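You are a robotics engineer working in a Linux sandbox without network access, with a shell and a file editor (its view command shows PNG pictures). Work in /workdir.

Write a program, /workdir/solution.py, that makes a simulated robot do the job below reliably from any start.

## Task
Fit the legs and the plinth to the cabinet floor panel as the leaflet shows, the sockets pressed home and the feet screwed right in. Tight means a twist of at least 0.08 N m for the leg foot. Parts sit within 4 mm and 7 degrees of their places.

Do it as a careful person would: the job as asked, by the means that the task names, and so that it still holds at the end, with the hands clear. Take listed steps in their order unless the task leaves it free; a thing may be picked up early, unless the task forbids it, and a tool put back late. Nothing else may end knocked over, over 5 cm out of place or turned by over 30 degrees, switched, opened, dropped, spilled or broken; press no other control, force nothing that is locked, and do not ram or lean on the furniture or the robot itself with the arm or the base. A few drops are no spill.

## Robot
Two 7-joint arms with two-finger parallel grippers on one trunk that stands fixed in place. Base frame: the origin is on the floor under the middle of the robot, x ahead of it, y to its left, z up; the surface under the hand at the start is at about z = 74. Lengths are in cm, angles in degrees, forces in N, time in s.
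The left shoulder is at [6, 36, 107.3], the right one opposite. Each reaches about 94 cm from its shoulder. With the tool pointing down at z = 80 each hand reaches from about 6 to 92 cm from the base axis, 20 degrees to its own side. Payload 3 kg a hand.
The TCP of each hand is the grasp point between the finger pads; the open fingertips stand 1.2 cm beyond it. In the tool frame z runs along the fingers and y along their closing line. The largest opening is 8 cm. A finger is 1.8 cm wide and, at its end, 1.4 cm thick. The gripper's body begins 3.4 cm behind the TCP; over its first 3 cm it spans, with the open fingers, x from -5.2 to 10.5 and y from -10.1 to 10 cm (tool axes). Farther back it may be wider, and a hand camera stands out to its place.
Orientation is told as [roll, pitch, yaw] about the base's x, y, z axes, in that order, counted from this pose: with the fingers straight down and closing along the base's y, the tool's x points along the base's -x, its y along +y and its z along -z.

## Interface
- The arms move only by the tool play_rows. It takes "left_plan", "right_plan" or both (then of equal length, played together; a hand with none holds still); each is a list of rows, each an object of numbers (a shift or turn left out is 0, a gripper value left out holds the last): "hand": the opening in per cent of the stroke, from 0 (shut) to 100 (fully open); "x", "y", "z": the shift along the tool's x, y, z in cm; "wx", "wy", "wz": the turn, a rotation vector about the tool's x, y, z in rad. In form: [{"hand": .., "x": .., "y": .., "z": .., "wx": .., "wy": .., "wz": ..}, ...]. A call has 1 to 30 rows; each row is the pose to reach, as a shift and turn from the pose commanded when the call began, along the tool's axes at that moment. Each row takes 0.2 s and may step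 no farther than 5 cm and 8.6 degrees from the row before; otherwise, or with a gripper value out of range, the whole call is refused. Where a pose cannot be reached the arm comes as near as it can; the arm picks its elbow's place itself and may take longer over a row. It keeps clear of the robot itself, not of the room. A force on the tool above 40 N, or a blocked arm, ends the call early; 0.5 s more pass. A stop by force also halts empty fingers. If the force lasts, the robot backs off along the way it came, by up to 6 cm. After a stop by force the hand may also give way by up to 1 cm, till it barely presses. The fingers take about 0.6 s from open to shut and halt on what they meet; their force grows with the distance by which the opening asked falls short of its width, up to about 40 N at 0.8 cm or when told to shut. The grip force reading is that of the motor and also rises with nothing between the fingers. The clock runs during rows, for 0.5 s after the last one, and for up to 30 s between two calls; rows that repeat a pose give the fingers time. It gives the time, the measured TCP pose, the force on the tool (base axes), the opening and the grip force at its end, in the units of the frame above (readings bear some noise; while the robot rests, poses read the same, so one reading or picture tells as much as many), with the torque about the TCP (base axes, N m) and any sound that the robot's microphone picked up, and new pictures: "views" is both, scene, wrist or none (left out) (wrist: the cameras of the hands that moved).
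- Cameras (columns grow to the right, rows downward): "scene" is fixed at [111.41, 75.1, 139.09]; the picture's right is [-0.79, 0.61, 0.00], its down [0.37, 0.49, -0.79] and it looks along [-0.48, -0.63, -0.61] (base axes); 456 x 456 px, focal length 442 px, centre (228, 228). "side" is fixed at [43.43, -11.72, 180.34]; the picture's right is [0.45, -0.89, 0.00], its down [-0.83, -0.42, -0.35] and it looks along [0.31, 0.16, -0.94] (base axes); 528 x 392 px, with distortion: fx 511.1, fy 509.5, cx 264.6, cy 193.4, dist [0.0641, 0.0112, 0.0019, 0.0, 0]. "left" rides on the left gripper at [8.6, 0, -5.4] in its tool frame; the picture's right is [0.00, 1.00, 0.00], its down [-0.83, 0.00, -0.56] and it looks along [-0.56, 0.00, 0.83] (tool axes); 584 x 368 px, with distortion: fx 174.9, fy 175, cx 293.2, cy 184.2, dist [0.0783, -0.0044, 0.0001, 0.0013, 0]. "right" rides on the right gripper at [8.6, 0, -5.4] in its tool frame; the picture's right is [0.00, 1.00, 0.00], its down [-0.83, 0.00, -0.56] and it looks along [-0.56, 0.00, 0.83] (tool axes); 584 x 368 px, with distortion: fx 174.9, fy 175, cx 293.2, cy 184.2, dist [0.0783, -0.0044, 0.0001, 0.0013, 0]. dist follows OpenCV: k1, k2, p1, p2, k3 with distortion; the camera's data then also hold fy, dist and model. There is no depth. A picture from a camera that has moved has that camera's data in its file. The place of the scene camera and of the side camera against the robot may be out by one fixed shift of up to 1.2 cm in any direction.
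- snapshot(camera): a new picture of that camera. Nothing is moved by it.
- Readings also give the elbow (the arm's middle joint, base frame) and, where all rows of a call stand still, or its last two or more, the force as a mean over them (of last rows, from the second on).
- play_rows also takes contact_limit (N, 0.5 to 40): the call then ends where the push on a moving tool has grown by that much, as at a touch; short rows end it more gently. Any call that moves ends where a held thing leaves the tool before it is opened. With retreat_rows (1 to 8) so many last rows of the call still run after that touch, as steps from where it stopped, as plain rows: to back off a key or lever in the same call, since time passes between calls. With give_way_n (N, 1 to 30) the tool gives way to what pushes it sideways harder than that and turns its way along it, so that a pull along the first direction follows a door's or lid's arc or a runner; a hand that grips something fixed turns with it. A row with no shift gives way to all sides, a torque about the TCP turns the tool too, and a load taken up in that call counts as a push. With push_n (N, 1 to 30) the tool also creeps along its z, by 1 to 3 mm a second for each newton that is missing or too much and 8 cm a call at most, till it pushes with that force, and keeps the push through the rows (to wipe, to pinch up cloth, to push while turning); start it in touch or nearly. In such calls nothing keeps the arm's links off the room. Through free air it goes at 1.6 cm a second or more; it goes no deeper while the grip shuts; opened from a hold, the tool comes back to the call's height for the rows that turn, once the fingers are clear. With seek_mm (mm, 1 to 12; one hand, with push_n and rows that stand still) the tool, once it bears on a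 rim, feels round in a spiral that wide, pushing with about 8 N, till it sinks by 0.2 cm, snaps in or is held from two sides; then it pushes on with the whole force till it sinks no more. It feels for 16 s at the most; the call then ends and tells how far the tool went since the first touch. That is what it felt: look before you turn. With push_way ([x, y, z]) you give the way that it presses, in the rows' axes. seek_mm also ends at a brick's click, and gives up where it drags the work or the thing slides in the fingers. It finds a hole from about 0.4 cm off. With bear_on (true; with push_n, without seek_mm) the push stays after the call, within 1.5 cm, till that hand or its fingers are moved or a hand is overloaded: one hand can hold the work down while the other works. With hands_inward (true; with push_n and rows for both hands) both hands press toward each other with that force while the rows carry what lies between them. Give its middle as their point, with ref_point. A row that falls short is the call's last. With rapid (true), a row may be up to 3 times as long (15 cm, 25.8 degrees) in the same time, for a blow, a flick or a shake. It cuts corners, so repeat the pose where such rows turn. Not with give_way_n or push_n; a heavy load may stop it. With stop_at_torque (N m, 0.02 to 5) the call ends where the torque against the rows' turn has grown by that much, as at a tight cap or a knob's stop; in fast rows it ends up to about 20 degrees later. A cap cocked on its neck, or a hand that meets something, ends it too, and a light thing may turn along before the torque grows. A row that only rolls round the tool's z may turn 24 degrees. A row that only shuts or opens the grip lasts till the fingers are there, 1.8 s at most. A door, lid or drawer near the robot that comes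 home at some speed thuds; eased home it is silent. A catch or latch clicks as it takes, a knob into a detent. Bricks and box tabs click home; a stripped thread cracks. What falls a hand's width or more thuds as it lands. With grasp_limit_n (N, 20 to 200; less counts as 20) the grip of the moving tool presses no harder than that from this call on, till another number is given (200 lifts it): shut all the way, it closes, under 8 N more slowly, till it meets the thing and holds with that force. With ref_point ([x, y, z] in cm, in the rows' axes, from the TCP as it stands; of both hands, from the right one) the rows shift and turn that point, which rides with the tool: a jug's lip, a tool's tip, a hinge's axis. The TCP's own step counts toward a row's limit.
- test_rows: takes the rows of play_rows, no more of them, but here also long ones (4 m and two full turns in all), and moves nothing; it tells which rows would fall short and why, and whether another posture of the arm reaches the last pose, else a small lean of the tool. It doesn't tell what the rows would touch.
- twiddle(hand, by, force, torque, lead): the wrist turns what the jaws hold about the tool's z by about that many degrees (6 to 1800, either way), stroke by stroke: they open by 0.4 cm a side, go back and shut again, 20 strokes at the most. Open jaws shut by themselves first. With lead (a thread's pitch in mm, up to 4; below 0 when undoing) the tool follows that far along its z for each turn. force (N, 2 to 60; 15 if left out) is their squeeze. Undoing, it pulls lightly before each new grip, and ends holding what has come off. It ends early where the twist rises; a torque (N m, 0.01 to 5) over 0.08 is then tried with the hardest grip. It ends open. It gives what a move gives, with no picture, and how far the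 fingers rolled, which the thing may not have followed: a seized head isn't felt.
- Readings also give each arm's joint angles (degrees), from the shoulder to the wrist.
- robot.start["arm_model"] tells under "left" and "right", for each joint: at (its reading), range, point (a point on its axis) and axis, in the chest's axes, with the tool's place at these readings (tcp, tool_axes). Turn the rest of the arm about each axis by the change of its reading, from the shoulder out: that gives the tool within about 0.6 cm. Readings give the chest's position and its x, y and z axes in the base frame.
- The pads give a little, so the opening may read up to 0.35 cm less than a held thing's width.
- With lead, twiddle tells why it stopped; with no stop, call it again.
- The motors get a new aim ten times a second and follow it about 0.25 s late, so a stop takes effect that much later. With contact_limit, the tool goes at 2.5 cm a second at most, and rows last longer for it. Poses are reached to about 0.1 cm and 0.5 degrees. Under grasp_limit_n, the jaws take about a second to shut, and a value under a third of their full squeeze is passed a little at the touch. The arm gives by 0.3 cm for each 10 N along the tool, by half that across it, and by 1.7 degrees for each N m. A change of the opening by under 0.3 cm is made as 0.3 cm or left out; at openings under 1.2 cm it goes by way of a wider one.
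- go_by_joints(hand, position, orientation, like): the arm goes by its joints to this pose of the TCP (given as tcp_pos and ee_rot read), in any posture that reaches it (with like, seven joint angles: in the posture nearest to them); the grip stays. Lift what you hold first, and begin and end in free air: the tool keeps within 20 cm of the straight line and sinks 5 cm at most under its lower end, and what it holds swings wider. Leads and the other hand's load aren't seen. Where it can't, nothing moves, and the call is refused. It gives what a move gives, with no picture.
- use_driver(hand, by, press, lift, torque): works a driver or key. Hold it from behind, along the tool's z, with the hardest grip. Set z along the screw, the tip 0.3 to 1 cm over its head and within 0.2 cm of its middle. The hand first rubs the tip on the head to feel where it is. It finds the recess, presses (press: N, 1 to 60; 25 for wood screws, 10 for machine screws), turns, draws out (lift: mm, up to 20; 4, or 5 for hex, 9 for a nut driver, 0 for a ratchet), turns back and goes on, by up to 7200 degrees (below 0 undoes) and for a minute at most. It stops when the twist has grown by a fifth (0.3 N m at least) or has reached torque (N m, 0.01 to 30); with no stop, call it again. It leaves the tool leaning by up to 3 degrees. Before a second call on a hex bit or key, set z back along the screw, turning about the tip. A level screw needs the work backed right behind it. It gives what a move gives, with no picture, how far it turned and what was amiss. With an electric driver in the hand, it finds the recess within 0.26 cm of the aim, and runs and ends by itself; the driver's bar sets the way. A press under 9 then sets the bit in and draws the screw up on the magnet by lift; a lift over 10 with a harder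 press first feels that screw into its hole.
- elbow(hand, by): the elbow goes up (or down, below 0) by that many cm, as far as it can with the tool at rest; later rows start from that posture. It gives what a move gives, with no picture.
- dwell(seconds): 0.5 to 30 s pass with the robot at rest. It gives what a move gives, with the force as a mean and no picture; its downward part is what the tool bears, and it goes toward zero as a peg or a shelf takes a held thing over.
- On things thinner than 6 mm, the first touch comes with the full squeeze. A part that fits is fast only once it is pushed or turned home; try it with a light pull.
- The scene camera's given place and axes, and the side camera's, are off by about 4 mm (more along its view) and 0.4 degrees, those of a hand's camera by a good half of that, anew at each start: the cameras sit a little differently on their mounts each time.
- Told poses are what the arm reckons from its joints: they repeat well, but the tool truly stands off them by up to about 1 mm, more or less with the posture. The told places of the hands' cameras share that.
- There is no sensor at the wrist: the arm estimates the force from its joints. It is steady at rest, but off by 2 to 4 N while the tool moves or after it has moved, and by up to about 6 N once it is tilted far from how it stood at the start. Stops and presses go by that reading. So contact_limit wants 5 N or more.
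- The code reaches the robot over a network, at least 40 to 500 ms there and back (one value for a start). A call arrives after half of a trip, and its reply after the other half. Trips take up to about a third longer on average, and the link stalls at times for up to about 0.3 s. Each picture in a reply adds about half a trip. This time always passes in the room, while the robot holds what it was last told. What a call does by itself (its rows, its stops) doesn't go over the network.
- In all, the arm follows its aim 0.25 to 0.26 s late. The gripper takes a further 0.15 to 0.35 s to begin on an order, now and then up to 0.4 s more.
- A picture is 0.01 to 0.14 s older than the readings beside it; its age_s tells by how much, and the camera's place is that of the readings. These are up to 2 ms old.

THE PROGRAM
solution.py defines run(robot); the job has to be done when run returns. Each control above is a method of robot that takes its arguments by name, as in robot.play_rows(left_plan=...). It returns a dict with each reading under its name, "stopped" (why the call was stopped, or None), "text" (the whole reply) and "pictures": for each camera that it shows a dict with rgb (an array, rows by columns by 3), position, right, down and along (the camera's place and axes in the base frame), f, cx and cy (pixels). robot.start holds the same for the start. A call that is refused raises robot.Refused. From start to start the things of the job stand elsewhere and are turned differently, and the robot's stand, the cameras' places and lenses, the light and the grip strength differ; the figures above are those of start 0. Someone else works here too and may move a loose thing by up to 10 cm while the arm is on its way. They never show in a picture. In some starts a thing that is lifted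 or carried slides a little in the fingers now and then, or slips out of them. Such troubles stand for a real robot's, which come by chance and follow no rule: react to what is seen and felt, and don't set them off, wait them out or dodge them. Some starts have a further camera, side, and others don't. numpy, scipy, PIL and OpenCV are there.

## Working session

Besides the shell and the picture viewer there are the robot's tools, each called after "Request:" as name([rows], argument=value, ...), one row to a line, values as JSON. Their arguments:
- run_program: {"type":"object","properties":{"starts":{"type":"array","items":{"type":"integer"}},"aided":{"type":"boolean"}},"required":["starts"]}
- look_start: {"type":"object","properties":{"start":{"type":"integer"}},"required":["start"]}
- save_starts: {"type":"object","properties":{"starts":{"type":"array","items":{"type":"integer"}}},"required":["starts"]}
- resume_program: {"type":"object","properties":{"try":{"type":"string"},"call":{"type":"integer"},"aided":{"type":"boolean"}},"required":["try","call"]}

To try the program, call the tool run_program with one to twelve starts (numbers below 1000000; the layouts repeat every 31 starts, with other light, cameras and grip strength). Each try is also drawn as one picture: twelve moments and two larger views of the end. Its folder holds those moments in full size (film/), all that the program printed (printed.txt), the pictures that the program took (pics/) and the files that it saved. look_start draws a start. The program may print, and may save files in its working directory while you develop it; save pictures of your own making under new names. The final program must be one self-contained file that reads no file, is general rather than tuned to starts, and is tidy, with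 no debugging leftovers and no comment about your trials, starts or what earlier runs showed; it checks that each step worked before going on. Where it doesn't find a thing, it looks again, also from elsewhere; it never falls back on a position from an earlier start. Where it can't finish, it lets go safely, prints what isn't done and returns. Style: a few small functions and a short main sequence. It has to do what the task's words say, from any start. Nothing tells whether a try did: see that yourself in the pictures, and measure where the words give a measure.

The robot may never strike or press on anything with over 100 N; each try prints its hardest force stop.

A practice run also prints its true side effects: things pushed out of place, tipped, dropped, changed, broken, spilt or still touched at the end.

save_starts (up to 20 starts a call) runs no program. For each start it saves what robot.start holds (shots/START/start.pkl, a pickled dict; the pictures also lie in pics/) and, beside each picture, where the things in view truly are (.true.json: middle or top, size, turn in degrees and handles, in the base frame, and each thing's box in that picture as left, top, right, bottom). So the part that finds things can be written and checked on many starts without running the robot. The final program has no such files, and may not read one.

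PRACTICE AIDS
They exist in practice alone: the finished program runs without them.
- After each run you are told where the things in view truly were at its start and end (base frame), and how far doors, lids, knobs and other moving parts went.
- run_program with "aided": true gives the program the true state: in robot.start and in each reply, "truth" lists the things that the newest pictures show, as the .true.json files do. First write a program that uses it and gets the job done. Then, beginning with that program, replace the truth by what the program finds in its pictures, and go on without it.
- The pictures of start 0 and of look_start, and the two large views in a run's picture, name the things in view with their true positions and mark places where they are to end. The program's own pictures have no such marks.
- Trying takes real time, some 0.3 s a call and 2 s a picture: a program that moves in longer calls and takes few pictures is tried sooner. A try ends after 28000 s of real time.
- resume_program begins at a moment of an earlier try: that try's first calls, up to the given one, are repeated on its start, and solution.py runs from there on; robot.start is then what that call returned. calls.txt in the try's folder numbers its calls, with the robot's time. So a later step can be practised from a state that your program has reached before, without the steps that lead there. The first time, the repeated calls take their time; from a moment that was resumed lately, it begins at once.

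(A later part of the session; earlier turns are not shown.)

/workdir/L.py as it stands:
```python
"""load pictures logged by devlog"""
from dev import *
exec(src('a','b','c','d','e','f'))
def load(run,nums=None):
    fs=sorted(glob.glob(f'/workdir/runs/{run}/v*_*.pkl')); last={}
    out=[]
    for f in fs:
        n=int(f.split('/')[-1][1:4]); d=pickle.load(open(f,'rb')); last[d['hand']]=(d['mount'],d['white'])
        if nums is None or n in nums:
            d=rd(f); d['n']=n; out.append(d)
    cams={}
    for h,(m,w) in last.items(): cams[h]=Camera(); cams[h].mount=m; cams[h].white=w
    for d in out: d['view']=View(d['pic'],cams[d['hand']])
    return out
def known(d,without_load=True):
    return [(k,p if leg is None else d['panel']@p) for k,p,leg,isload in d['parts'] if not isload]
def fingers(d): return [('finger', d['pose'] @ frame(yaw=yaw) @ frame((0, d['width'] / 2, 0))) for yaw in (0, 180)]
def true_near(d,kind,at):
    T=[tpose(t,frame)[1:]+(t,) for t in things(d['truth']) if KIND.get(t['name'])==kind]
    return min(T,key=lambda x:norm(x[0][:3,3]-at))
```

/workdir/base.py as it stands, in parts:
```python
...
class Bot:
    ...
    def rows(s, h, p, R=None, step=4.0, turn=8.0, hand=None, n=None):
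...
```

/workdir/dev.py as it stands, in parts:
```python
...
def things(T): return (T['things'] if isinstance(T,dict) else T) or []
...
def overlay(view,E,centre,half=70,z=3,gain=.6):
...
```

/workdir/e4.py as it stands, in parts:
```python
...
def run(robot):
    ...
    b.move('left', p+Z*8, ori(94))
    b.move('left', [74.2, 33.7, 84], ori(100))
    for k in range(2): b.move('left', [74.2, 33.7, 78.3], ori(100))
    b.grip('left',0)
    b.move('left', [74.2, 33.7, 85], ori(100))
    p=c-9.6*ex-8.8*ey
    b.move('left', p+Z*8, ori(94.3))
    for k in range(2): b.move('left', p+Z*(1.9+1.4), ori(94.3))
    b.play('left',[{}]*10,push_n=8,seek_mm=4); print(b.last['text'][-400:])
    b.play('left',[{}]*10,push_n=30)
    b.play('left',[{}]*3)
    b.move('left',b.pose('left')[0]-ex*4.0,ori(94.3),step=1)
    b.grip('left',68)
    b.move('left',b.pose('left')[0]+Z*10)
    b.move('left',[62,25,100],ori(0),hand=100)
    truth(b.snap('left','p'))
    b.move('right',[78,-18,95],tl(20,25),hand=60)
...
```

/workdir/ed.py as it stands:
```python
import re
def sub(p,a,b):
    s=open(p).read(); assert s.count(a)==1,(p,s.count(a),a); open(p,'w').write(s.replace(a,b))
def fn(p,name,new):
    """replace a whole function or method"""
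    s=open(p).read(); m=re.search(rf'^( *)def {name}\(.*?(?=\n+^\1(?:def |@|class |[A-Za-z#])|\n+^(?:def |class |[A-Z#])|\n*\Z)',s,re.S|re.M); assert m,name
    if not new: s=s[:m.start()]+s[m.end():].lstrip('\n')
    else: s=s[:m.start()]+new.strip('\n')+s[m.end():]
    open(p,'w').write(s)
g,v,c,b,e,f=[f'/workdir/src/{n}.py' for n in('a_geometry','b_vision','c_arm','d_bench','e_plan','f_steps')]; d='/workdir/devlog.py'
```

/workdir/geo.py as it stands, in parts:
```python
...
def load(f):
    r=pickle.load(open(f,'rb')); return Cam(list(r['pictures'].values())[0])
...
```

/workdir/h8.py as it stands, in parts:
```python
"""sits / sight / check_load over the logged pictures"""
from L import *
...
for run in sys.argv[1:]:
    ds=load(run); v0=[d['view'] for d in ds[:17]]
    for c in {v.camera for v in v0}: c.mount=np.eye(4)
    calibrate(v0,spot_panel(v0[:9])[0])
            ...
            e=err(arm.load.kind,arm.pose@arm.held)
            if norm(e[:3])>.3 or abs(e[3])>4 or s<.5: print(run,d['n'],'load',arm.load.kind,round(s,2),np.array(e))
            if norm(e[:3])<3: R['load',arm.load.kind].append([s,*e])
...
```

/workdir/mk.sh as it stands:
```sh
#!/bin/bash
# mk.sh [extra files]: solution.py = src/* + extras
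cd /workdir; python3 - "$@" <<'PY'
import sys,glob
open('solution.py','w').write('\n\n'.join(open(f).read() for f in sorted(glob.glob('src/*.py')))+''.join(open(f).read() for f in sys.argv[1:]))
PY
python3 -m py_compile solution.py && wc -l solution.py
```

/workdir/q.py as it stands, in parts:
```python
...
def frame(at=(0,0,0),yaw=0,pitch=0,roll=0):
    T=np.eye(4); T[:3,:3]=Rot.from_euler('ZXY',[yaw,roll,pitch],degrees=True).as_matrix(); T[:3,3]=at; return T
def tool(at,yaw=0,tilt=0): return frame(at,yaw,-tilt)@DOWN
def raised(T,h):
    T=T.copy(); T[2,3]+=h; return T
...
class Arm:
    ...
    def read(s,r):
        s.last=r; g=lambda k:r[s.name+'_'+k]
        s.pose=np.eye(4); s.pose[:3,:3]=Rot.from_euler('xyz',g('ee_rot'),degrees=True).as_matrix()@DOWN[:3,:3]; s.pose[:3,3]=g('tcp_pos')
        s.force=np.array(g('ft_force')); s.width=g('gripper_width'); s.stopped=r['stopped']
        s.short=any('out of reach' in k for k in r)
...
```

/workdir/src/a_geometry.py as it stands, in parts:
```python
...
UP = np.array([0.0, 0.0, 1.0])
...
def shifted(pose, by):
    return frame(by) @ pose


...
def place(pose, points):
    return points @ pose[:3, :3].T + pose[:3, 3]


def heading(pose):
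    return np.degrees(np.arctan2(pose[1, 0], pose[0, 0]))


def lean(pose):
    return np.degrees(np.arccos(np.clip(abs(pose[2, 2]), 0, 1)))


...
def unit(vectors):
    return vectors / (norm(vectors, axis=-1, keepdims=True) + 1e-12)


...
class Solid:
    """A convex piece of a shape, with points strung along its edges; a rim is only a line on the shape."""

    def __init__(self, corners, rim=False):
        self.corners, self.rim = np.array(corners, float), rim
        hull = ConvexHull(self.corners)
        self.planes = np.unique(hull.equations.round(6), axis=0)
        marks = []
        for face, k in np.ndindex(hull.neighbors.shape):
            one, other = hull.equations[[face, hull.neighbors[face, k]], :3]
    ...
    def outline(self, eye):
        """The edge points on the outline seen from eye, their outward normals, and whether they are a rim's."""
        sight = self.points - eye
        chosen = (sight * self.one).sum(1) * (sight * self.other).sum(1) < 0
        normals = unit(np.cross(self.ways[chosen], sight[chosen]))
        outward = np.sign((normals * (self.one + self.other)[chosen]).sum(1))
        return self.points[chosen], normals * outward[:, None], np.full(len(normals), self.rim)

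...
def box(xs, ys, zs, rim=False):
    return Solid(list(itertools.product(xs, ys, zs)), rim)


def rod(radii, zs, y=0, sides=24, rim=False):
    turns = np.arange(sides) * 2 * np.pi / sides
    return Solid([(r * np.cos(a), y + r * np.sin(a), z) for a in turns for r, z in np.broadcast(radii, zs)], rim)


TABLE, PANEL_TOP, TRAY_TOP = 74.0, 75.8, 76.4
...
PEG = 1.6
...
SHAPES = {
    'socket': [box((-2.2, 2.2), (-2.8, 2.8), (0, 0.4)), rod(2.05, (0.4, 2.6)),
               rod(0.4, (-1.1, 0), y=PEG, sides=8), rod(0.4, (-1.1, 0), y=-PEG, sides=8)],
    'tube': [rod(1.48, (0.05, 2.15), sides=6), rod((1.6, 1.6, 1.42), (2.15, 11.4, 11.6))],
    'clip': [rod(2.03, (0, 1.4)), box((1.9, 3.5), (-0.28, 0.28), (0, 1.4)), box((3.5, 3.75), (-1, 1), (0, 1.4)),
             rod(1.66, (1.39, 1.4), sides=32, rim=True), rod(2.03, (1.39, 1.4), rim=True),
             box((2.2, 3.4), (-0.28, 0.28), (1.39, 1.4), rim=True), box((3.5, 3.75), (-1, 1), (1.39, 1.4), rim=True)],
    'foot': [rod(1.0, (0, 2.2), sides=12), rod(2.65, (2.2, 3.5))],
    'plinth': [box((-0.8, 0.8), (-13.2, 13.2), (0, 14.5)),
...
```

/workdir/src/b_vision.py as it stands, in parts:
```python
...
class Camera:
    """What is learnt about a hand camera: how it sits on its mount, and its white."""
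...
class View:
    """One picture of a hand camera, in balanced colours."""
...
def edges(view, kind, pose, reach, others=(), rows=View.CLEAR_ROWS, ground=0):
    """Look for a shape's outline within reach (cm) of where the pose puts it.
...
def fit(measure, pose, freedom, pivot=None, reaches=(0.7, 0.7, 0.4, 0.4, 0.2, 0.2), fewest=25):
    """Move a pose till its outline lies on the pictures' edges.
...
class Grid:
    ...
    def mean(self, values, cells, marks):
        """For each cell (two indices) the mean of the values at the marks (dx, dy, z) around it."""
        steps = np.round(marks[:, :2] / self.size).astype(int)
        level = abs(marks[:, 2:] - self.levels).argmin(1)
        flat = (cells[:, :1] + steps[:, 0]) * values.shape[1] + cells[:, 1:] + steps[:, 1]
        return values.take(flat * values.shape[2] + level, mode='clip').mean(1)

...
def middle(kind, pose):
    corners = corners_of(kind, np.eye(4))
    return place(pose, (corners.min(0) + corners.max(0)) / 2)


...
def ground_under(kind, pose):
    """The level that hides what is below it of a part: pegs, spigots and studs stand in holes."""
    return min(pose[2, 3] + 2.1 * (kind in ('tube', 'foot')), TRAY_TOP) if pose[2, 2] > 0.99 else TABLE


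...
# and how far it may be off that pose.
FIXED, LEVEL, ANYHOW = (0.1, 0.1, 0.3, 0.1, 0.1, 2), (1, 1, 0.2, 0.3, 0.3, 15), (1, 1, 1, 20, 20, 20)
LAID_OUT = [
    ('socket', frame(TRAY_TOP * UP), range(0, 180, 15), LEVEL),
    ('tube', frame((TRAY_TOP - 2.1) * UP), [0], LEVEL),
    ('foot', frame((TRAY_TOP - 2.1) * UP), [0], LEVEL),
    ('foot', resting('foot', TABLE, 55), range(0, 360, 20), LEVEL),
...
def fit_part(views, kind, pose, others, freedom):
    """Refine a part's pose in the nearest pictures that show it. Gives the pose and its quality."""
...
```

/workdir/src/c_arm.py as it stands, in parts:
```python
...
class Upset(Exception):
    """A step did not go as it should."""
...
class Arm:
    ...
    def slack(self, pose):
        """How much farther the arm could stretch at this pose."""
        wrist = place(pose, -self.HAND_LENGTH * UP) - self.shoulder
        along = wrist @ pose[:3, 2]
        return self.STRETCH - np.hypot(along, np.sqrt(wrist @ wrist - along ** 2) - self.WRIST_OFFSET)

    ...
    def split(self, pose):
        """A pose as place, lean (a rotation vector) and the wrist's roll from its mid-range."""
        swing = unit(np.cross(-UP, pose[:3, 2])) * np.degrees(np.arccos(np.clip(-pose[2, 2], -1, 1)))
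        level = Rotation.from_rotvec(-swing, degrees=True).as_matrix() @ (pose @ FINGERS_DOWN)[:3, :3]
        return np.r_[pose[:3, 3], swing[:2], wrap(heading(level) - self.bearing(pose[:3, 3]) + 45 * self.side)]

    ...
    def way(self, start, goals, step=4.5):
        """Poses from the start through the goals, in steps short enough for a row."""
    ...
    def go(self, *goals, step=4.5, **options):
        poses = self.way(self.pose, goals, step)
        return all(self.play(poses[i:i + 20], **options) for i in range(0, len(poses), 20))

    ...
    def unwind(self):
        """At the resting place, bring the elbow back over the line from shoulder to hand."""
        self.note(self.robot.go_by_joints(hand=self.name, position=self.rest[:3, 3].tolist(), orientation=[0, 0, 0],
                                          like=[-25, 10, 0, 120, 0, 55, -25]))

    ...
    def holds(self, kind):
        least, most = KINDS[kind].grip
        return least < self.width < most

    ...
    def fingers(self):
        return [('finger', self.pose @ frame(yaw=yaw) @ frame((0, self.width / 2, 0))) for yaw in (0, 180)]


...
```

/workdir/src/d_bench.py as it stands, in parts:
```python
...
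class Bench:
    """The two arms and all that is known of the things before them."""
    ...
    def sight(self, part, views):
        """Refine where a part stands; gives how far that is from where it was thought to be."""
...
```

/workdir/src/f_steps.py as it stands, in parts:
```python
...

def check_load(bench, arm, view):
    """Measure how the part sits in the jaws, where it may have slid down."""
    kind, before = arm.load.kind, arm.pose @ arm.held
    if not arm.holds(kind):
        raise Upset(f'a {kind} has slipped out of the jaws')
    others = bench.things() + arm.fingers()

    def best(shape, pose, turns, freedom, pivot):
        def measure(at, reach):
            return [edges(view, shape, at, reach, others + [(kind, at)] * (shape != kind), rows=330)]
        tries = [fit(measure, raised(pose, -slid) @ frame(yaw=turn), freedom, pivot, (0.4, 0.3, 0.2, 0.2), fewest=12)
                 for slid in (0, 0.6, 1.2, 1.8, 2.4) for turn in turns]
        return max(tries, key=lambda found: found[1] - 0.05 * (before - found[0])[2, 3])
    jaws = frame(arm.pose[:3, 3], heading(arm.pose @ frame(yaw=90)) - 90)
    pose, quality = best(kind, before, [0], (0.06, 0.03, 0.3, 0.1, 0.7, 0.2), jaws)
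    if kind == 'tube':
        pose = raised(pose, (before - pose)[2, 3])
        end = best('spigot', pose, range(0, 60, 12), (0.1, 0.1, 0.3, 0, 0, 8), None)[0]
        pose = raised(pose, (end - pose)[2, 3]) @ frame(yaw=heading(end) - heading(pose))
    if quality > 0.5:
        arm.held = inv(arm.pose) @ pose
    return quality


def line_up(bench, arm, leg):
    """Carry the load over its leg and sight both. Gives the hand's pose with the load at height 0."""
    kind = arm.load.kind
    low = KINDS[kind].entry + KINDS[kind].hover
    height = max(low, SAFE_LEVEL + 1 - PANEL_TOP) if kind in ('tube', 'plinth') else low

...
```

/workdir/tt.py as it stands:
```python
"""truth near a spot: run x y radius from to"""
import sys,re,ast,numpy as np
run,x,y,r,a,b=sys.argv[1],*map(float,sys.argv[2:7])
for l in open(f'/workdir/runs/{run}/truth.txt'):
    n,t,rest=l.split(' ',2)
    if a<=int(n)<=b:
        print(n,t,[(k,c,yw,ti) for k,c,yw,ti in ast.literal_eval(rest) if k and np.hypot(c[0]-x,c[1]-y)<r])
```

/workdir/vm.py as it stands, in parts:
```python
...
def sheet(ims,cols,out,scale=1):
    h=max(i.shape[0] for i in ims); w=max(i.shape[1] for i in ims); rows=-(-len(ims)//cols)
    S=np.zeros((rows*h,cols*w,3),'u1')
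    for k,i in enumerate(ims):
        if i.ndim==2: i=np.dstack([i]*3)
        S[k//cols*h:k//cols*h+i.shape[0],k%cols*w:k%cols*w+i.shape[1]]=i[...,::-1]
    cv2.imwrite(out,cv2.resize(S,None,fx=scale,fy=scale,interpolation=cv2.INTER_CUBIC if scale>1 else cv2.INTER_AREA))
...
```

```bash
cd /workdir && python3 - <<'E'
from ed import *
fn(f,'check_load','''
def check_load(bench, arm, view):
    """Measure how the part sits in the jaws, where it may have slid down or aside."""
    kind, before = arm.load.kind, arm.pose @ arm.held
    if not arm.holds(kind):
        raise Upset(f'a {kind} has slipped out of the jaws')
    others = bench.things() + arm.fingers()

    def best(shape, starts, freedom, pivot, reaches=(0.4, 0.3, 0.2, 0.2)):
        def measure(at, reach):
            return [edges(view, shape, at, reach, others + [(kind, at)] * (shape != kind), rows=330)]
        return max((fit(measure, start, freedom, pivot, reaches, fewest=12) for start in starts),
                   key=lambda found: found[1] - 0.05 * norm((before - found[0])[:3, 3]))
    jaws = frame(arm.pose[:3, 3], heading(arm.pose @ frame(yaw=90)) - 90)
    play, slides = (0.06, 0.03, 0.3, 0.1, 0.7, 0.2), np.arange(0, 2.5, 0.3)
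    pose, quality = best(kind, [raised(before, -slid) for slid in slides[::2]], play, jaws)
    if quality < LOW:
        starts = [shifted(before, aside * jaws[:3, 0] - slid * UP) for aside in np.arange(-1, 1.1, 0.25) for slid in slides]
        other = best(kind, starts, (0.12, *play[1:]), jaws, (0.2, 0.15, 0.1, 0.1))
        pose, quality = other if other[1] > quality + GAIN else (pose, quality)
    if kind == 'tube':
        pose = raised(pose, (before - pose)[2, 3])
        starts = [raised(pose, -slid) @ frame(yaw=turn) for slid in slides[::2] for turn in range(0, 60, 12)]
        end = best('spigot', starts, (0.1, 0.1, 0.3, 0, 0, 8), None)[0]
        pose = raised(pose, (end - pose)[2, 3]) @ frame(yaw=heading(end) - heading(pose))
    if quality > 0.5:
        arm.held = inv(arm.pose) @ pose
    return quality
''')
s=open('h8.py').read()
s=s.replace("if norm(e[:3])>.3 or abs(e[3])>4 or s<.5:","if norm(e[:3])>.33 or abs(e[3])>9 or s<.5:")
open('h8.py','w').write(s)
E
export OMP_NUM_THREADS=1 OPENBLAS_NUM_THREADS=1
t(){ V="$1" python3 h8.py 021_start{5,9,7,12} 024_start{3,10,12,13,16,19} > /tmp/o$2.txt; }
t "LOW=.7;GAIN=.15" 1 & t "LOW=0;GAIN=.15" 2; wait
cat /tmp/o1.txt; echo; grep "^(" /tmp/o2.txt
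```

```text
021_start5 72 load foot 0.4 [-0.11 -0.12  0.03  0.  ]
021_start9 63 load tube 0.85 [ 0.28  0.25  0.07 -3.46]
021_start9 73 load tube 0.76 [ 0.22  0.28 -0.62  5.9 ]
021_start12 32 load socket 0.86 [ 0.   -0.27 -0.33  0.32]
021_start12 44 load tube 0.93 [ 0.27  0.21 -0.07  3.41]
021_start12 54 load tube 0.9 [  0.13   0.07  -0.08 -12.09]
024_start3 45 load tube 0.95 [ 0.15 -0.05 -0.08 10.49]
024_start3 55 load tube 0.71 [  0.08   0.14  -0.62 -11.79]
024_start3 80 load foot 0.6 [ 0.24  0.01 -0.24  0.  ]
024_start10 32 load socket 0.94 [-0.   -0.46 -0.24 -0.01]
024_start10 61 load tube 0.98 [ 0.09 -0.09 -0.04  9.82]
024_start13 36 load socket 0.61 [-0.04 -0.57 -0.35  0.58]
024_start13 72 load foot 0.79 [ 0.28 -0.24 -0.14 -0.  ]
024_start13 80 load foot 0.45 [ 0.07 -0.23  0.13  0.  ]
024_start16 36 load socket 0.85 [ 0.05 -0.24 -0.31  0.12]
024_start16 80 load foot 0.8 [ 0.23  0.17 -0.33 -0.  ]
024_start19 71 load tube 0.55 [ 0.38  0.42 -0.72  5.83]
024_start19 111 load foot 0.43 [-0.01 -0.12  0.32  0.  ]
024_start19 120 load foot 0.33 [ 0.15 -0.03  0.04  0.  ]
('load', 'clip') 27 q min/mean 0.56 0.74 rms [0.04 0.14 0.06 0.72]
('load', 'foot') 32 q min/mean 0.33 0.69 rms [0.12 0.09 0.12 0.  ]
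('load', 'plinth') 6 q min/mean 0.85 0.91 rms [0.08 0.11 0.12 0.5 ]
('load', 'socket') 40 q min/mean 0.61 0.84 rms [0.1  0.16 0.13 0.44]
('load', 'tube') 45 q min/mean 0.5 0.89 rms [0.15 0.14 0.19 5.  ]
bash:  1350 Killed                     V="$1" python3 h8.py 021_start{5,9,7,12} 024_start{3,10,12,13,16,19} > /tmp/o$2.txt
```

```bash
cd /workdir && cat > h12.py <<'E'
"""overlay of the believed in-hand pose: run:n ..."""
from L import *
ims=[]
for a in sys.argv[1:]:
    run,n=a.split(':'); d=load(run,[int(n)])[0]; v=d['view']; k=d['load']; T=d['pose']@d['held']
    E=edges(v,k,T,.3,known(d)+fingers(d),rows=330)
    ims.append(overlay(v,[E],middle(k,T),half=70,z=3,gain=1.2))
sheet(ims,4,'o.png',1)
E
python3 h12.py 024_start10:32 024_start13:36 024_start16:36 024_start3:20 024_start19:111 024_start19:120 024_start13:80 024_start19:71
```

```text
(no output)
```

View /workdir/o.png

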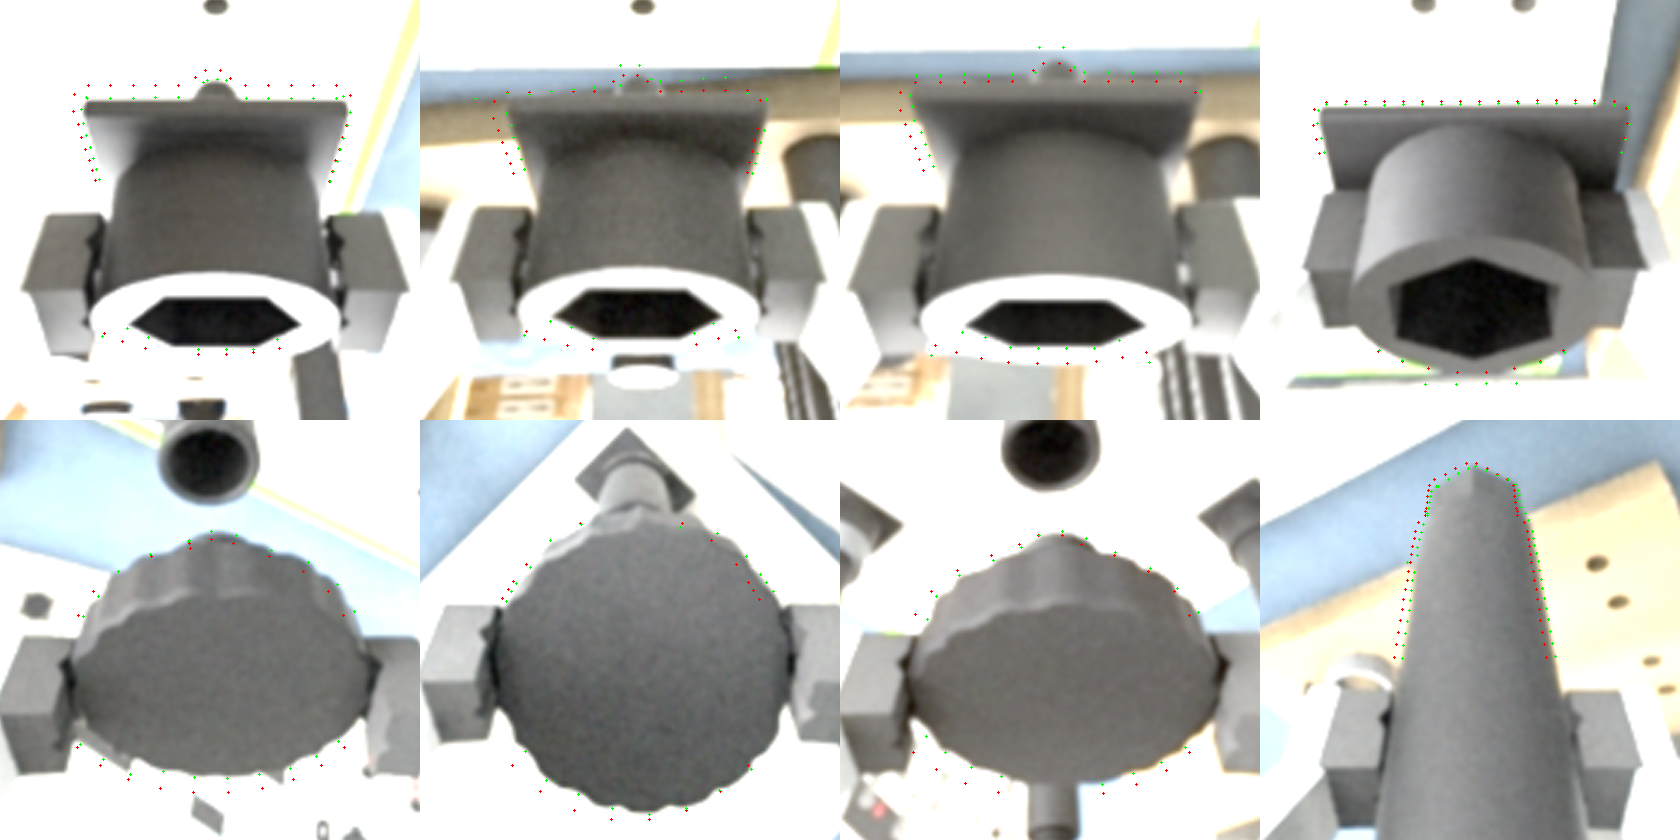

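```bash
cd /workdir && python3 - <<'E'
from ed import *
sub(g,"""               rod(0.4, (-1.1, 0), y=PEG, sides=8), rod(0.4, (-1.1, 0), y=-PEG, sides=8)],""","""               rod(0.4, (-1.1, 0), y=PEG, sides=8), rod(0.4, (-1.1, 0), y=-PEG, sides=8),
               rod(1.5, (2.59, 2.6), sides=6, rim=True)],""")
sub(g,"""rod((1.6, 1.6, 1.42), (2.15, 11.4, 11.6))],""","""rod((1.6, 1.6, 1.42), (2.15, 11.4, 11.6)),
             rod(1.1, (11.59, 11.6), sides=16, rim=True)],""")
sub(g,"""        normals = unit(np.cross(self.ways[chosen], sight[chosen]))""","""        chosen &= not self.rim or unit(sight.mean(0))[2] < -0.15
        normals = unit(np.cross(self.ways[chosen], sight[chosen]))""")
sub(g,"a rim is only a line on the shape.","a rim is only a line on a top face.")
E
cat > h13.py <<'E'
"""mean outline offsets per solid after fitting, in close views"""
from L import *
import collections
R=collections.defaultdict(list)
for run in sys.argv[1:]:
    for f in sorted(glob.glob(f'runs/{run}/v*_approach.pkl')+glob.glob(f'runs/{run}/v*_inspect.pkl')):
        d=rd(f); cam=Camera(); cam.mount=d['mount']; cam.white=d['white']; v=View(d['pic'],cam); K=known(d)
        k,P=min(K,key=lambda x:norm((middle(*x)-d['pose'][:3,3])*(1,1,.2)))
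        if lean(P)>5: continue
        O=[x for x in K if x[1] is not P]; P,q=fit_part([v],k,P,O,(1,1,.02,.1,.1,8))
        if q<.6: continue
        p,n,o,px,st=edges(v,k,P,.25,O,ground=ground_under(k,P)); L=place(inv(P),p); N=n@P[:3,:3]
        for i,s in enumerate(SHAPES[k]):
            own=norm(L[:,None]-s.points,axis=2).min(1)<1e-4
            side=abs(N[:,2])<.35
            for nm,m in (('side',side),('up',~side&(N[:,2]>0)),('down',~side&(N[:,2]<0))):
                R[k,i,nm]+=list(o[own&m&(st>.5)])
for k in sorted(R):
    if len(R[k])>30: print(k,len(R[k]),np.percentile(R[k],[25,50,75]))
E
python3 h13.py 024_start{3,10,13,16,19}
```

```text
('clip', 0, 'down') 60 [0.03 0.04 0.06]
('clip', 0, 'side') 352 [0.02 0.04 0.07]
('clip', 0, 'up') 190 [0.02 0.04 0.05]
('clip', 1, 'down') 66 [0.01 0.04 0.25]
('clip', 1, 'up') 88 [0.01 0.03 0.05]
('clip', 2, 'side') 311 [0.   0.02 0.04]
('clip', 2, 'up') 44 [-0.11 -0.09 -0.07]
('clip', 3, 'down') 106 [-0.04 -0.02 -0.01]
('clip', 3, 'side') 408 [-0.06 -0.04 -0.02]
('clip', 3, 'up') 234 [-0.04 -0.02 -0.  ]
('clip', 4, 'down') 134 [-0.25  0.01  0.02]
('clip', 4, 'side') 566 [0.01 0.03 0.06]
('clip', 4, 'up') 380 [0.01 0.03 0.05]
('clip', 5, 'down') 87 [0.01 0.03 0.04]
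('clip', 5, 'side') 98 [0.06 0.21 0.25]
('clip', 5, 'up') 88 [0.   0.01 0.03]
('clip', 6, 'side') 401 [-0.13  0.    0.03]
('clip', 6, 'up') 44 [-0.11 -0.09 -0.07]
('foot', 1, 'down') 122 [-0.05 -0.02  0.03]
('foot', 1, 'side') 1179 [-0.04 -0.01  0.01]
('foot', 1, 'up') 622 [-0.06 -0.03 -0.  ]
('plinth', 0, 'side') 941 [-0.03 -0.01  0.01]
('plinth', 1, 'side') 41 [-0.03  0.03  0.07]
('plinth', 2, 'side') 65 [-0.01  0.02  0.04]
('socket', 0, 'down') 580 [-0.03 -0.02 -0.01]
('socket', 0, 'side') 2233 [-0.05 -0.03 -0.02]
('socket', 0, 'up') 238 [-0.08 -0.06 -0.04]
('socket', 1, 'side') 385 [-0.06 -0.04 -0.03]
('socket', 1, 'up') 585 [-0.06 -0.04 -0.03]
('socket', 4, 'down') 631 [0.01 0.01 0.02]
('socket', 4, 'side') 1049 [-0.03 -0.01  0.01]
('socket', 4, 'up') 779 [-0.02 -0.    0.01]
('tube', 1, 'down') 75 [0.06 0.11 0.14]
('tube', 1, 'side') 4033 [-0.03 -0.01  0.01]
('tube', 1, 'up') 490 [0.   0.02 0.04]
('tube', 2, 'down') 411 [0.14 0.19 0.24]
('tube', 2, 'side') 398 [0.1  0.13 0.18]
('tube', 2, 'up') 283 [0.13 0.25 0.25]
```

```bash
cd /workdir && python3 - <<'E'
from ed import *
sub(g,"box((-2.2, 2.2), (-2.8, 2.8), (0, 0.4)), rod(2.05, (0.4, 2.6))","box((-2.17, 2.17), (-2.77, 2.77), (0, 0.4)), rod(2.02, (0.4, 2.6))")
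sub(g,"rod(1.1, (11.59, 11.6), sides=16, rim=True)","rod(1.27, (11.59, 11.6), sides=16, rim=True)")
sub(g,"rod(2.65, (2.2, 3.5))","rod(2.62, (2.2, 3.5))")
sub(g,"rod(2.03, (0, 1.4))","rod(2.06, (0, 1.4))")
sub(g,"rod(1.66, (1.39, 1.4), sides=32, rim=True), rod(2.03, (1.39, 1.4), rim=True)","rod(1.64, (1.39, 1.4), sides=32, rim=True), rod(2.06, (1.39, 1.4), rim=True)")
s=open('h8.py').read()
s=s.replace("    ds=load(run); v0=[d['view'] for d in ds[:17]]\n","    ds=load(run,list(range(1,18))+[int(f.split('/')[-1][1:4]) for f in glob.glob(f'runs/{run}/v*_line_up.pkl')]); v0=[d['view'] for d in ds[:17]]\n")
open('h8.py','w').write(s)
E
python3 h13.py 024_start{3,10,13,16,19} | grep tube
export OMP_NUM_THREADS=1 OPENBLAS_NUM_THREADS=1
t(){ V="$1" python3 h8.py 021_start{5,9,7,12} 024_start{3,10,12,13,16,19} > /tmp/o$2.txt; }
t "LOW=.7;GAIN=.15" 1 & t "LOW=0;GAIN=.15" 2; wait
cat /tmp/o1.txt; echo; grep "^(" /tmp/o2.txt
```

```text
('tube', 1, 'down') 71 [0.09 0.11 0.14]
('tube', 1, 'side') 4054 [-0.03 -0.01  0.01]
('tube', 1, 'up') 482 [0.01 0.02 0.05]
('tube', 2, 'down') 417 [0.02 0.05 0.1 ]
('tube', 2, 'side') 407 [-0.    0.25  0.25]
('tube', 2, 'up') 277 [0.13 0.17 0.21]
021_start5 72 load foot 0.35 [-0.11 -0.12  0.03  0.  ]
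021_start9 63 load tube 0.85 [ 0.28  0.25  0.07 -3.46]
021_start9 73 load tube 0.76 [ 0.22  0.28 -0.62  5.9 ]
021_start12 44 load tube 0.93 [ 0.27  0.21 -0.07  3.41]
021_start12 54 load tube 0.79 [  0.14   0.08  -0.08 -12.1 ]
021_start12 64 load clip 0.54 [ 0.01  0.59  0.01 -0.5 ]
024_start3 45 load tube 0.89 [ 0.14 -0.04 -0.08 10.74]
024_start3 55 load tube 0.68 [  0.07   0.14  -0.62 -11.34]
024_start3 80 load foot 0.61 [ 0.4   0.18 -0.26  0.  ]
024_start10 61 load tube 0.95 [ 0.09 -0.09 -0.04  9.9 ]
024_start19 57 load tube 0.69 [  0.17   0.15  -0.06 -10.33]
024_start19 71 load tube 0.47 [ 0.07  0.03 -0.12 -4.56]
024_start19 111 load foot 0.48 [-0.01 -0.12  0.32  0.  ]
024_start19 120 load foot 0.44 [ 0.15 -0.03  0.04  0.  ]
('load', 'clip') 27 q min/mean 0.54 0.76 rms [0.03 0.18 0.06 0.72]
('load', 'foot') 32 q min/mean 0.35 0.72 rms [0.12 0.07 0.1  0.  ]
('load', 'plinth') 6 q min/mean 0.85 0.91 rms [0.08 0.11 0.12 0.5 ]
('load', 'socket') 40 q min/mean 0.55 0.83 rms [0.09 0.11 0.07 0.44]
('load', 'tube') 45 q min/mean 0.47 0.87 rms [0.14 0.12 0.16 5.15]

('load', 'clip') 27 q min/mean 0.32 0.58 rms [0.05 0.32 0.06 0.72]
('load', 'foot') 32 q min/mean 0.29 0.69 rms [0.08 0.08 0.11 0.  ]
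('load', 'plinth') 6 q min/mean 0.85 0.91 rms [0.08 0.11 0.12 0.5 ]
('load', 'socket') 40 q min/mean 0.53 0.82 rms [0.09 0.09 0.07 0.44]
('load', 'tube') 45 q min/mean 0.26 0.86 rms [0.14 0.12 0.16 5.15]
```

```bash
cd /workdir && python3 - <<'E'
from ed import *
sub(g,"""rod((1.6, 1.6, 1.42), (2.15, 11.4, 11.6)),
             rod(1.27, (11.59, 11.6), sides=16, rim=True)],""","""rod((1.6, 1.6, 1.42), (2.15, 11.4, 11.6))],""")
sub(f,"    if quality < LOW:\n","    if quality < 0.7:\n")
sub(f,"other[1] > quality + GAIN else","other[1] > quality + 0.2 * (kind != 'clip') else")
sub(f,"seek_mm=4","seek_mm=6")
sub(v,"(1, 1, 0.2, 0.3, 0.3, 15), (1, 1, 1, 20","(1, 1, 0.03, 0.3, 0.3, 15), (1, 1, 1, 20")
sub(v,"('tube', frame((TRAY_TOP - 2.1) * UP)","('tube', frame((TRAY_TOP - 2.02) * UP)")
sub(v,"('foot', frame((TRAY_TOP - 2.1) * UP)","('foot', frame((TRAY_TOP - 2.02) * UP)")
E
for s in 10 19; do grep -B7 -A6 "UPSET the left" runs/024_start$s/log.txt | cut -c1-330; echo; done
```

```text
264s #121 sits v33 socket 0 q1.00 err[-0.07 -0.11 -0.05] yaw0.1 lean0.0/0
264s #121 inspect True socket 0 socket[75.5 18.4 76.6]y89t0
264s #121 next_move socket [71.8  39.57 76.4 ] -> leg 1 left tilt 12 cost 2.2
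272s #124 sight v34 moved 0.02 err[-0.01 -0.11  0.05] yaw-0.6 lean0.0/0
275s #126 sight v35 moved 0.06 err[-0.03 -0.18  0.04] yaw-0.6 lean0.0/0
282s #129     grip {} [71.76, 39.52, 78.48] F [-1.4, -0.8, 0.0] w 4.08  
291s #132     go {} [74.84, 4.87, 85.04] F [-2.3, 2.4, -1.8] w 3.08 row 4 (left hand): the held thing left the 
291s #132 UPSET the left hand was stopped on its way must_go <- travel
293s #133     grip {} [74.84, 4.9, 85.04] F [-2.5, 2.1, -1.2] w 4.47  
299s #135 travel left [ 56.  69. 104.] [-46.0, 11.0, 13.3, 109.3, -2.8, 60.1, -31.6]
308s #140 follow_panel v37 q0.99 err[-0.05 -0.08 -0.  ] yaw0.4 lean0.0/0
308s #140 refind_panel err[-0.05 -0.08 -0.  ] yaw0.4 lean0.0/0
334s #150 travel left [ 56.  69. 104.] [-38.9, 10.5, 5.9, 109.8, -1.2, 60.0, -32.7]
351s #159 sits v45 socket 3 q0.93 err[-0.03 -0.09 -0.05] yaw0.4 lean0.0/0

186s #82 follow_panel v25 q1.00 err[-0.01  0.11  0.  ] yaw-0.3 lean0.0/0
186s #82 refind_panel err[-0.01  0.11  0.  ] yaw-0.3 lean0.0/0
186s #82 next_move socket [64.11 36.32 76.43] -> leg 3 left tilt 0 cost 0.0
190s #84 sight v26 moved 0.02 err[0.01 0.11 0.08] yaw-0.2 lean0.0/0
193s #86 sight v27 moved 0.06 err[0.06 0.08 0.07] yaw-0.2 lean0.0/0
199s #89     grip {} [64.17, 36.33, 78.33] F [-1.0, -0.3, 0.3] w 3.6  
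203s #91     go {} [62.37, 27.5, 84.44] F [0.3, 1.1, -0.1] w 0.0 row 4 (left hand): the held thing left the 
203s #91 UPSET the left hand was stopped on its way must_go <- travel
204s #92     grip {} [62.41, 27.45, 84.46] F [-0.1, 1.0, 0.7] w 1.4  
209s #94 travel left [ 56.  69. 104.] [-28.1, 10.4, -5.7, 109.9, 1.3, 59.7, -34.6]
218s #99 follow_panel v29 q1.00 err[-0.01  0.13 -0.  ] yaw-0.3 lean0.0/0
218s #99 refind_panel err[-0.01  0.13 -0.  ] yaw-0.3 lean0.0/0
243s #109 travel left [ 56.  69. 104.] [-40.5, 10.6, 7.4, 109.6, -1.3, 60.1, -32.7]
260s #118 sits v37 socket 2 q1.00 err[ 0.05  0.14 -0.14] yaw-0.3 lean0.0/0
```

```bash
cd /workdir && sed -n '/UPSET the left/,/grip {}.*w [34]\.[0-9]* *$/p' runs/024_start10/log.txt >/dev/null; for s in 10 19; do grep -A36 "UPSET the left" runs/024_start$s/log.txt | grep -E "search|next_move|sight|grip|check_load|sink|press|inspect" | cut -c1-130,330-520 | head -12; echo; done; python3 tt.py 024_start10 75 3 9 131 134;  python3 tt.py 024_start19 62 27 9 90 100; grep -c . runs/024_start3/log.txt; grep -h "held thing" runs/02[14]_*/log.txt | cut -c1-100
```

```text
293s #133     grip {} [74.84, 4.9, 85.04] F [-2.5, 2.1, -1.2] w 4.47  
406s #171 search v49 missing 0 foot[ 72.3 -14.8  75.9] foot[ 63.4 -15.5  75.9] tube[ 81.5 -10.1  80. ] tube[ 82.  -16.1  80. ] tub
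406s #171 next_move socket [72.59  8.25 76.87] -> leg 1 left tilt 0 cost 4.5
440s #173 sight v50 moved 0.08 err[-0.11 -0.23 -0.1 ] yaw-0.6 lean32.9/31
443s #175 sight v51 moved 0.23 err[-0.17 -0.19 -0.32] yaw-0.9 lean32.9/31
450s #178     grip {} [71.92, 7.42, 78.31] F [-2.2, 0.9, 0.5] w 4.16  
457s #181 check_load v52 socket q0.91 w4.16 err[ 0.1 -0.2 -0.2] yaw-0.8 lean0.4/3
463s #184 sink h0.84 off[0.07 0.  ]
466s #185     press {'push_n': 30, 'give_way_n': 3} [75.34, 0.71, 77.48] F [-1.6, -0.7, 29.1] w 4.16  {'heard': 'snap'}
470s #188     grip {} [75.17, 0.81, 77.47] F [-0.7, 0.0, 0.0] w 5.55  
472s #190 inspect True socket 1 socket[75.1  0.9 76.6]y-91t1
472s #190 next_move tube [ 81.96 -16.12  74.2 ] -> leg 2 right tilt 0 cost 2.0

204s #92     grip {} [62.41, 27.45, 84.46] F [-0.1, 1.0, 0.7] w 1.4  
319s #132 search v41 missing 0 foot[ 65.7 -26.5  76.1] foot[ 74.  -15.9  76.1] foot[ 65.  -16.5  76.1] tube[ 83.1 -11.2  80.1] tub3 77.1] socket[64.1 36.4 77.1]
319s #132 next_move socket [64.15 36.36 76.38] -> leg 3 left tilt 0 cost 0.0
350s #135 sight v42 moved 0.03 err[0.04 0.18 0.03] yaw-0.6 lean0.6/0
353s #137 sight v43 moved 0.07 err[0.1  0.14 0.03] yaw-0.2 lean0.6/0
360s #140     grip {} [64.14, 36.39, 78.29] F [-1.1, 0.2, 1.3] w 3.6  
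365s #143 check_load v44 socket q0.97 w3.6 err[ 0.18  0.02 -0.03] yaw0.5 lean0.3/0
371s #146 sink h0.87 off[ 0.06 -0.06]
374s #147     press {'push_n': 30, 'give_way_n': 3} [57.3, 2.4, 77.69] F [-2.8, 1.7, 29.0] w 3.6  {'heard': 'snap'}
378s #150     grip {} [56.99, 2.67, 77.56] F [-0.3, -0.3, 0.7] w 4.99  
380s #152 inspect True socket 3 socket[57.1  2.6 76.6]y-100t0
380s #152 next_move socket [73.55 43.82 76.41] -> leg 0 left tilt 12 cost 2.3

131 289.2 [('socket', [74.2, 9.9, 83.7], 137.0, 8)]
132 290.7 [('socket', [72.4, 8.1, 77.6], 140.0, 31)]
133 292.6 [('socket', [72.4, 8.1, 77.6], 140.0, 31)]
134 294.6 [('socket', [72.4, 8.1, 77.6], 140.0, 31)]
90 201.2 [('socket', [60.1, 19.8, 76.6], -99.0, 0)]
91 202.6 [('socket', [60.1, 19.8, 76.6], -99.0, 0)]
92 204.3 [('socket', [60.1, 19.8, 76.6], -99.0, 0)]
93 206.2 [('socket', [60.1, 19.8, 76.6], -99.0, 0)]
94 209.3 [('socket', [60.1, 19.8, 76.6], -99.0, 0)]
95 210.4 [('socket', [60.1, 19.8, 76.6], -99.0, 0)]
96 214.1 [('socket', [60.1, 19.8, 76.6], -99.0, 0)]
97 214.1 [('socket', [60.1, 19.8, 76.6], -99.0, 0)]
98 218.2 [('socket', [60.1, 19.8, 76.6], -99.0, 0)]
99 218.2 [('socket', [60.1, 19.8, 76.6], -99.0, 0)]
100 223.9 [('socket', [60.1, 19.8, 76.6], -99.0, 0)]
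280
178s #84     go {} [65.87, 16.82, 83.61] F [0.3, 2.6, -1.4] w 0.0 row 6 (left hand): the held thing 
291s #132     go {} [74.84, 4.87, 85.04] F [-2.3, 2.4, -1.8] w 3.08 row 4 (left hand): the held thin
203s #91     go {} [62.37, 27.5, 84.44] F [0.3, 1.1, -0.1] w 0.0 row 4 (left hand): the held thing l
```

```bash
cd /workdir
cat > xr.py <<'E'
def _run(robot):
    b=Bench(robot); R=[]
    for arm in b.arms: arm.go(arm.rest); arm.unwind()
    for arm in b.arms:
        for x,y,z in ((62,26,79),(74,26,79),(60,2,86),(74,10,86),(68,45,78),(60,-12,78)):
            y=y if arm.side>0 else 8-y
            for yaw in range(0,360,45):
                for tilt in (-58,-42,42,58):
                    pose=tool((x,y,z),yaw,tilt); roll=arm.split(pose)[5]; sl=arm.slack(pose)
                    if sl<.1 or abs(roll)>161: continue
                    W=arm.way(arm.pose,[pose]); W=[W[i] for i in np.unique(np.linspace(0,len(W)-1,14).astype(int))]
                    try: r=robot._r.test_rows(**arm.rows(W))
                    except robot.Refused as e: R.append((arm.name,x,y,z,yaw,tilt,roll,sl,'refused '+str(e)[:80])); continue
                    R.append((arm.name,x,y,z,yaw,tilt,roll,sl,'ok' if 'every row is in reach' in r else r['text'][:400]))
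    _pickle.dump(R,open('reach.pkl','wb')); print(len(R),sum(r[-1]!='ok' for r in R))
E
./mk.sh devlog.py xr.py; python3 -c "
import pickle; m=pickle.load(open('shots/0/start.pkl','rb'))['arm_model']; print(m['left'])"
```

```text
1369 solution.py
{'at': [-0.77, 2.97, 0.02, 127.69, -0.01, 49.31, -0.76], 'range': [[-164.0, 164.0], [-99.0, 99.0], [-164.0, 164.0], [6.0, 174.0], [-164.0, 164.0], [-33.0, 179.0], [-209.0, 119.0]], 'point': [[6.0, 36.0, 0.0], [6.0, 36.0, 0.0], [7.64, 36.02, 31.56], [15.88, 36.13, 31.13], [50.38, 36.58, 12.36], [50.38, 36.58, 12.36], [59.18, 36.7, 1.67]], 'axis': [[0.0, 0.0, -1.0], [-0.0134, 0.9999, 0.0], [-0.0519, -0.0007, -0.9987], [-0.0131, 0.9999, 0.0], [-0.7584, -0.0099, 0.6517], [-0.013, 0.9999, 0.0001], [-0.0004, -0.0001, 1.0]], 'slides': [False, False, False, False, False, False, False], 'tcp': [59.19, 36.7, -8.33], 'tool_axes': [[-1.0, 0.0003, -0.0004], [0.0003, 1.0, 0.0001], [0.0004, 0.0001, -1.0]]}
```

Request:
run_program(starts=[0], aided=true)

```text
start 0: the program ran to its end; ended at 76 s after 259 calls; force stops 0; side effects: none; picture: runs/025_start0/film.png
truly, at the start (base frame, cm): cabinet floor panel middle [69.9, 10.8, 74.9], turned -86.0 degrees; leg tube middle [86.5, -13.9, 80.2], turned -100.0 degrees; leg tube middle [85.4, -19.8, 80.2], turned -100.0 degrees; leg tube middle [84.3, -25.7, 80.2], turned -100.0 degrees; leg tube middle [83.2, -31.6, 80.2], turned -100.0 degrees; plinth clip middle [81.3, 44.1, 77.1], turned -80.0 degrees; plinth clip middle [82.9, 35.3, 77.1], turned -80.0 degrees; plinth middle [72.7, 49.7, 83.6], turned 10.0 degrees; leg socket middle [64.7, 41.1, 77.1], turned -80.0 degrees; leg foot middle [67.5, -14.5, 76.1], turned -100.0 degrees; leg socket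 middle [66.3, 32.2, 77.1], turned -80.0 degrees; leg foot middle [68.9, -35.0, 75.8], turned -85.0 degrees; leg socket middle [72.5, 42.5, 77.1], turned -80.0 degrees; leg foot middle [76.4, -16.1, 76.1], turned -100.0 degrees; leg socket middle [74.2, 33.7, 77.1], turned -80.0 degrees; leg foot middle [65.7, -24.3, 76.1], turned -123.0 degrees
truly, at the end (base frame, cm): cabinet floor panel middle [69.9, 10.8, 74.9], turned -86.0 degrees; leg tube middle [86.5, -13.9, 80.2], turned -100.0 degrees; leg tube middle [85.4, -19.8, 80.2], turned -100.0 degrees; leg tube middle [84.3, -25.7, 80.2], turned -100.0 degrees; leg tube middle [83.2, -31.6, 80.2], turned -100.0 degrees; plinth clip middle [81.3, 44.1, 77.1], turned -80.0 degrees; plinth clip middle [82.9, 35.3, 77.1], turned -80.0 degrees; plinth middle [72.7, 49.7, 83.6], turned 10.0 degrees; leg socket middle [64.7, 41.1, 77.1], turned -80.0 degrees; leg foot middle [67.5, -14.5, 76.1], turned -100.0 degrees; leg socket middle [66.3, 32.2, 77.1], turned -80.0 degrees; leg foot middle [68.9, -35.0, 75.8], turned -85.0 degrees; leg socket middle [72.5, 42.5, 77.1], turned -80.0 degrees; leg foot middle [76.4, -16.1, 76.1], turned -100.0 degrees; leg socket middle [74.2, 33.7, 77.1], turned -80.0 degrees; leg foot middle [65.7, -24.3, 76.1], turned -123.0 degrees
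255 14
```

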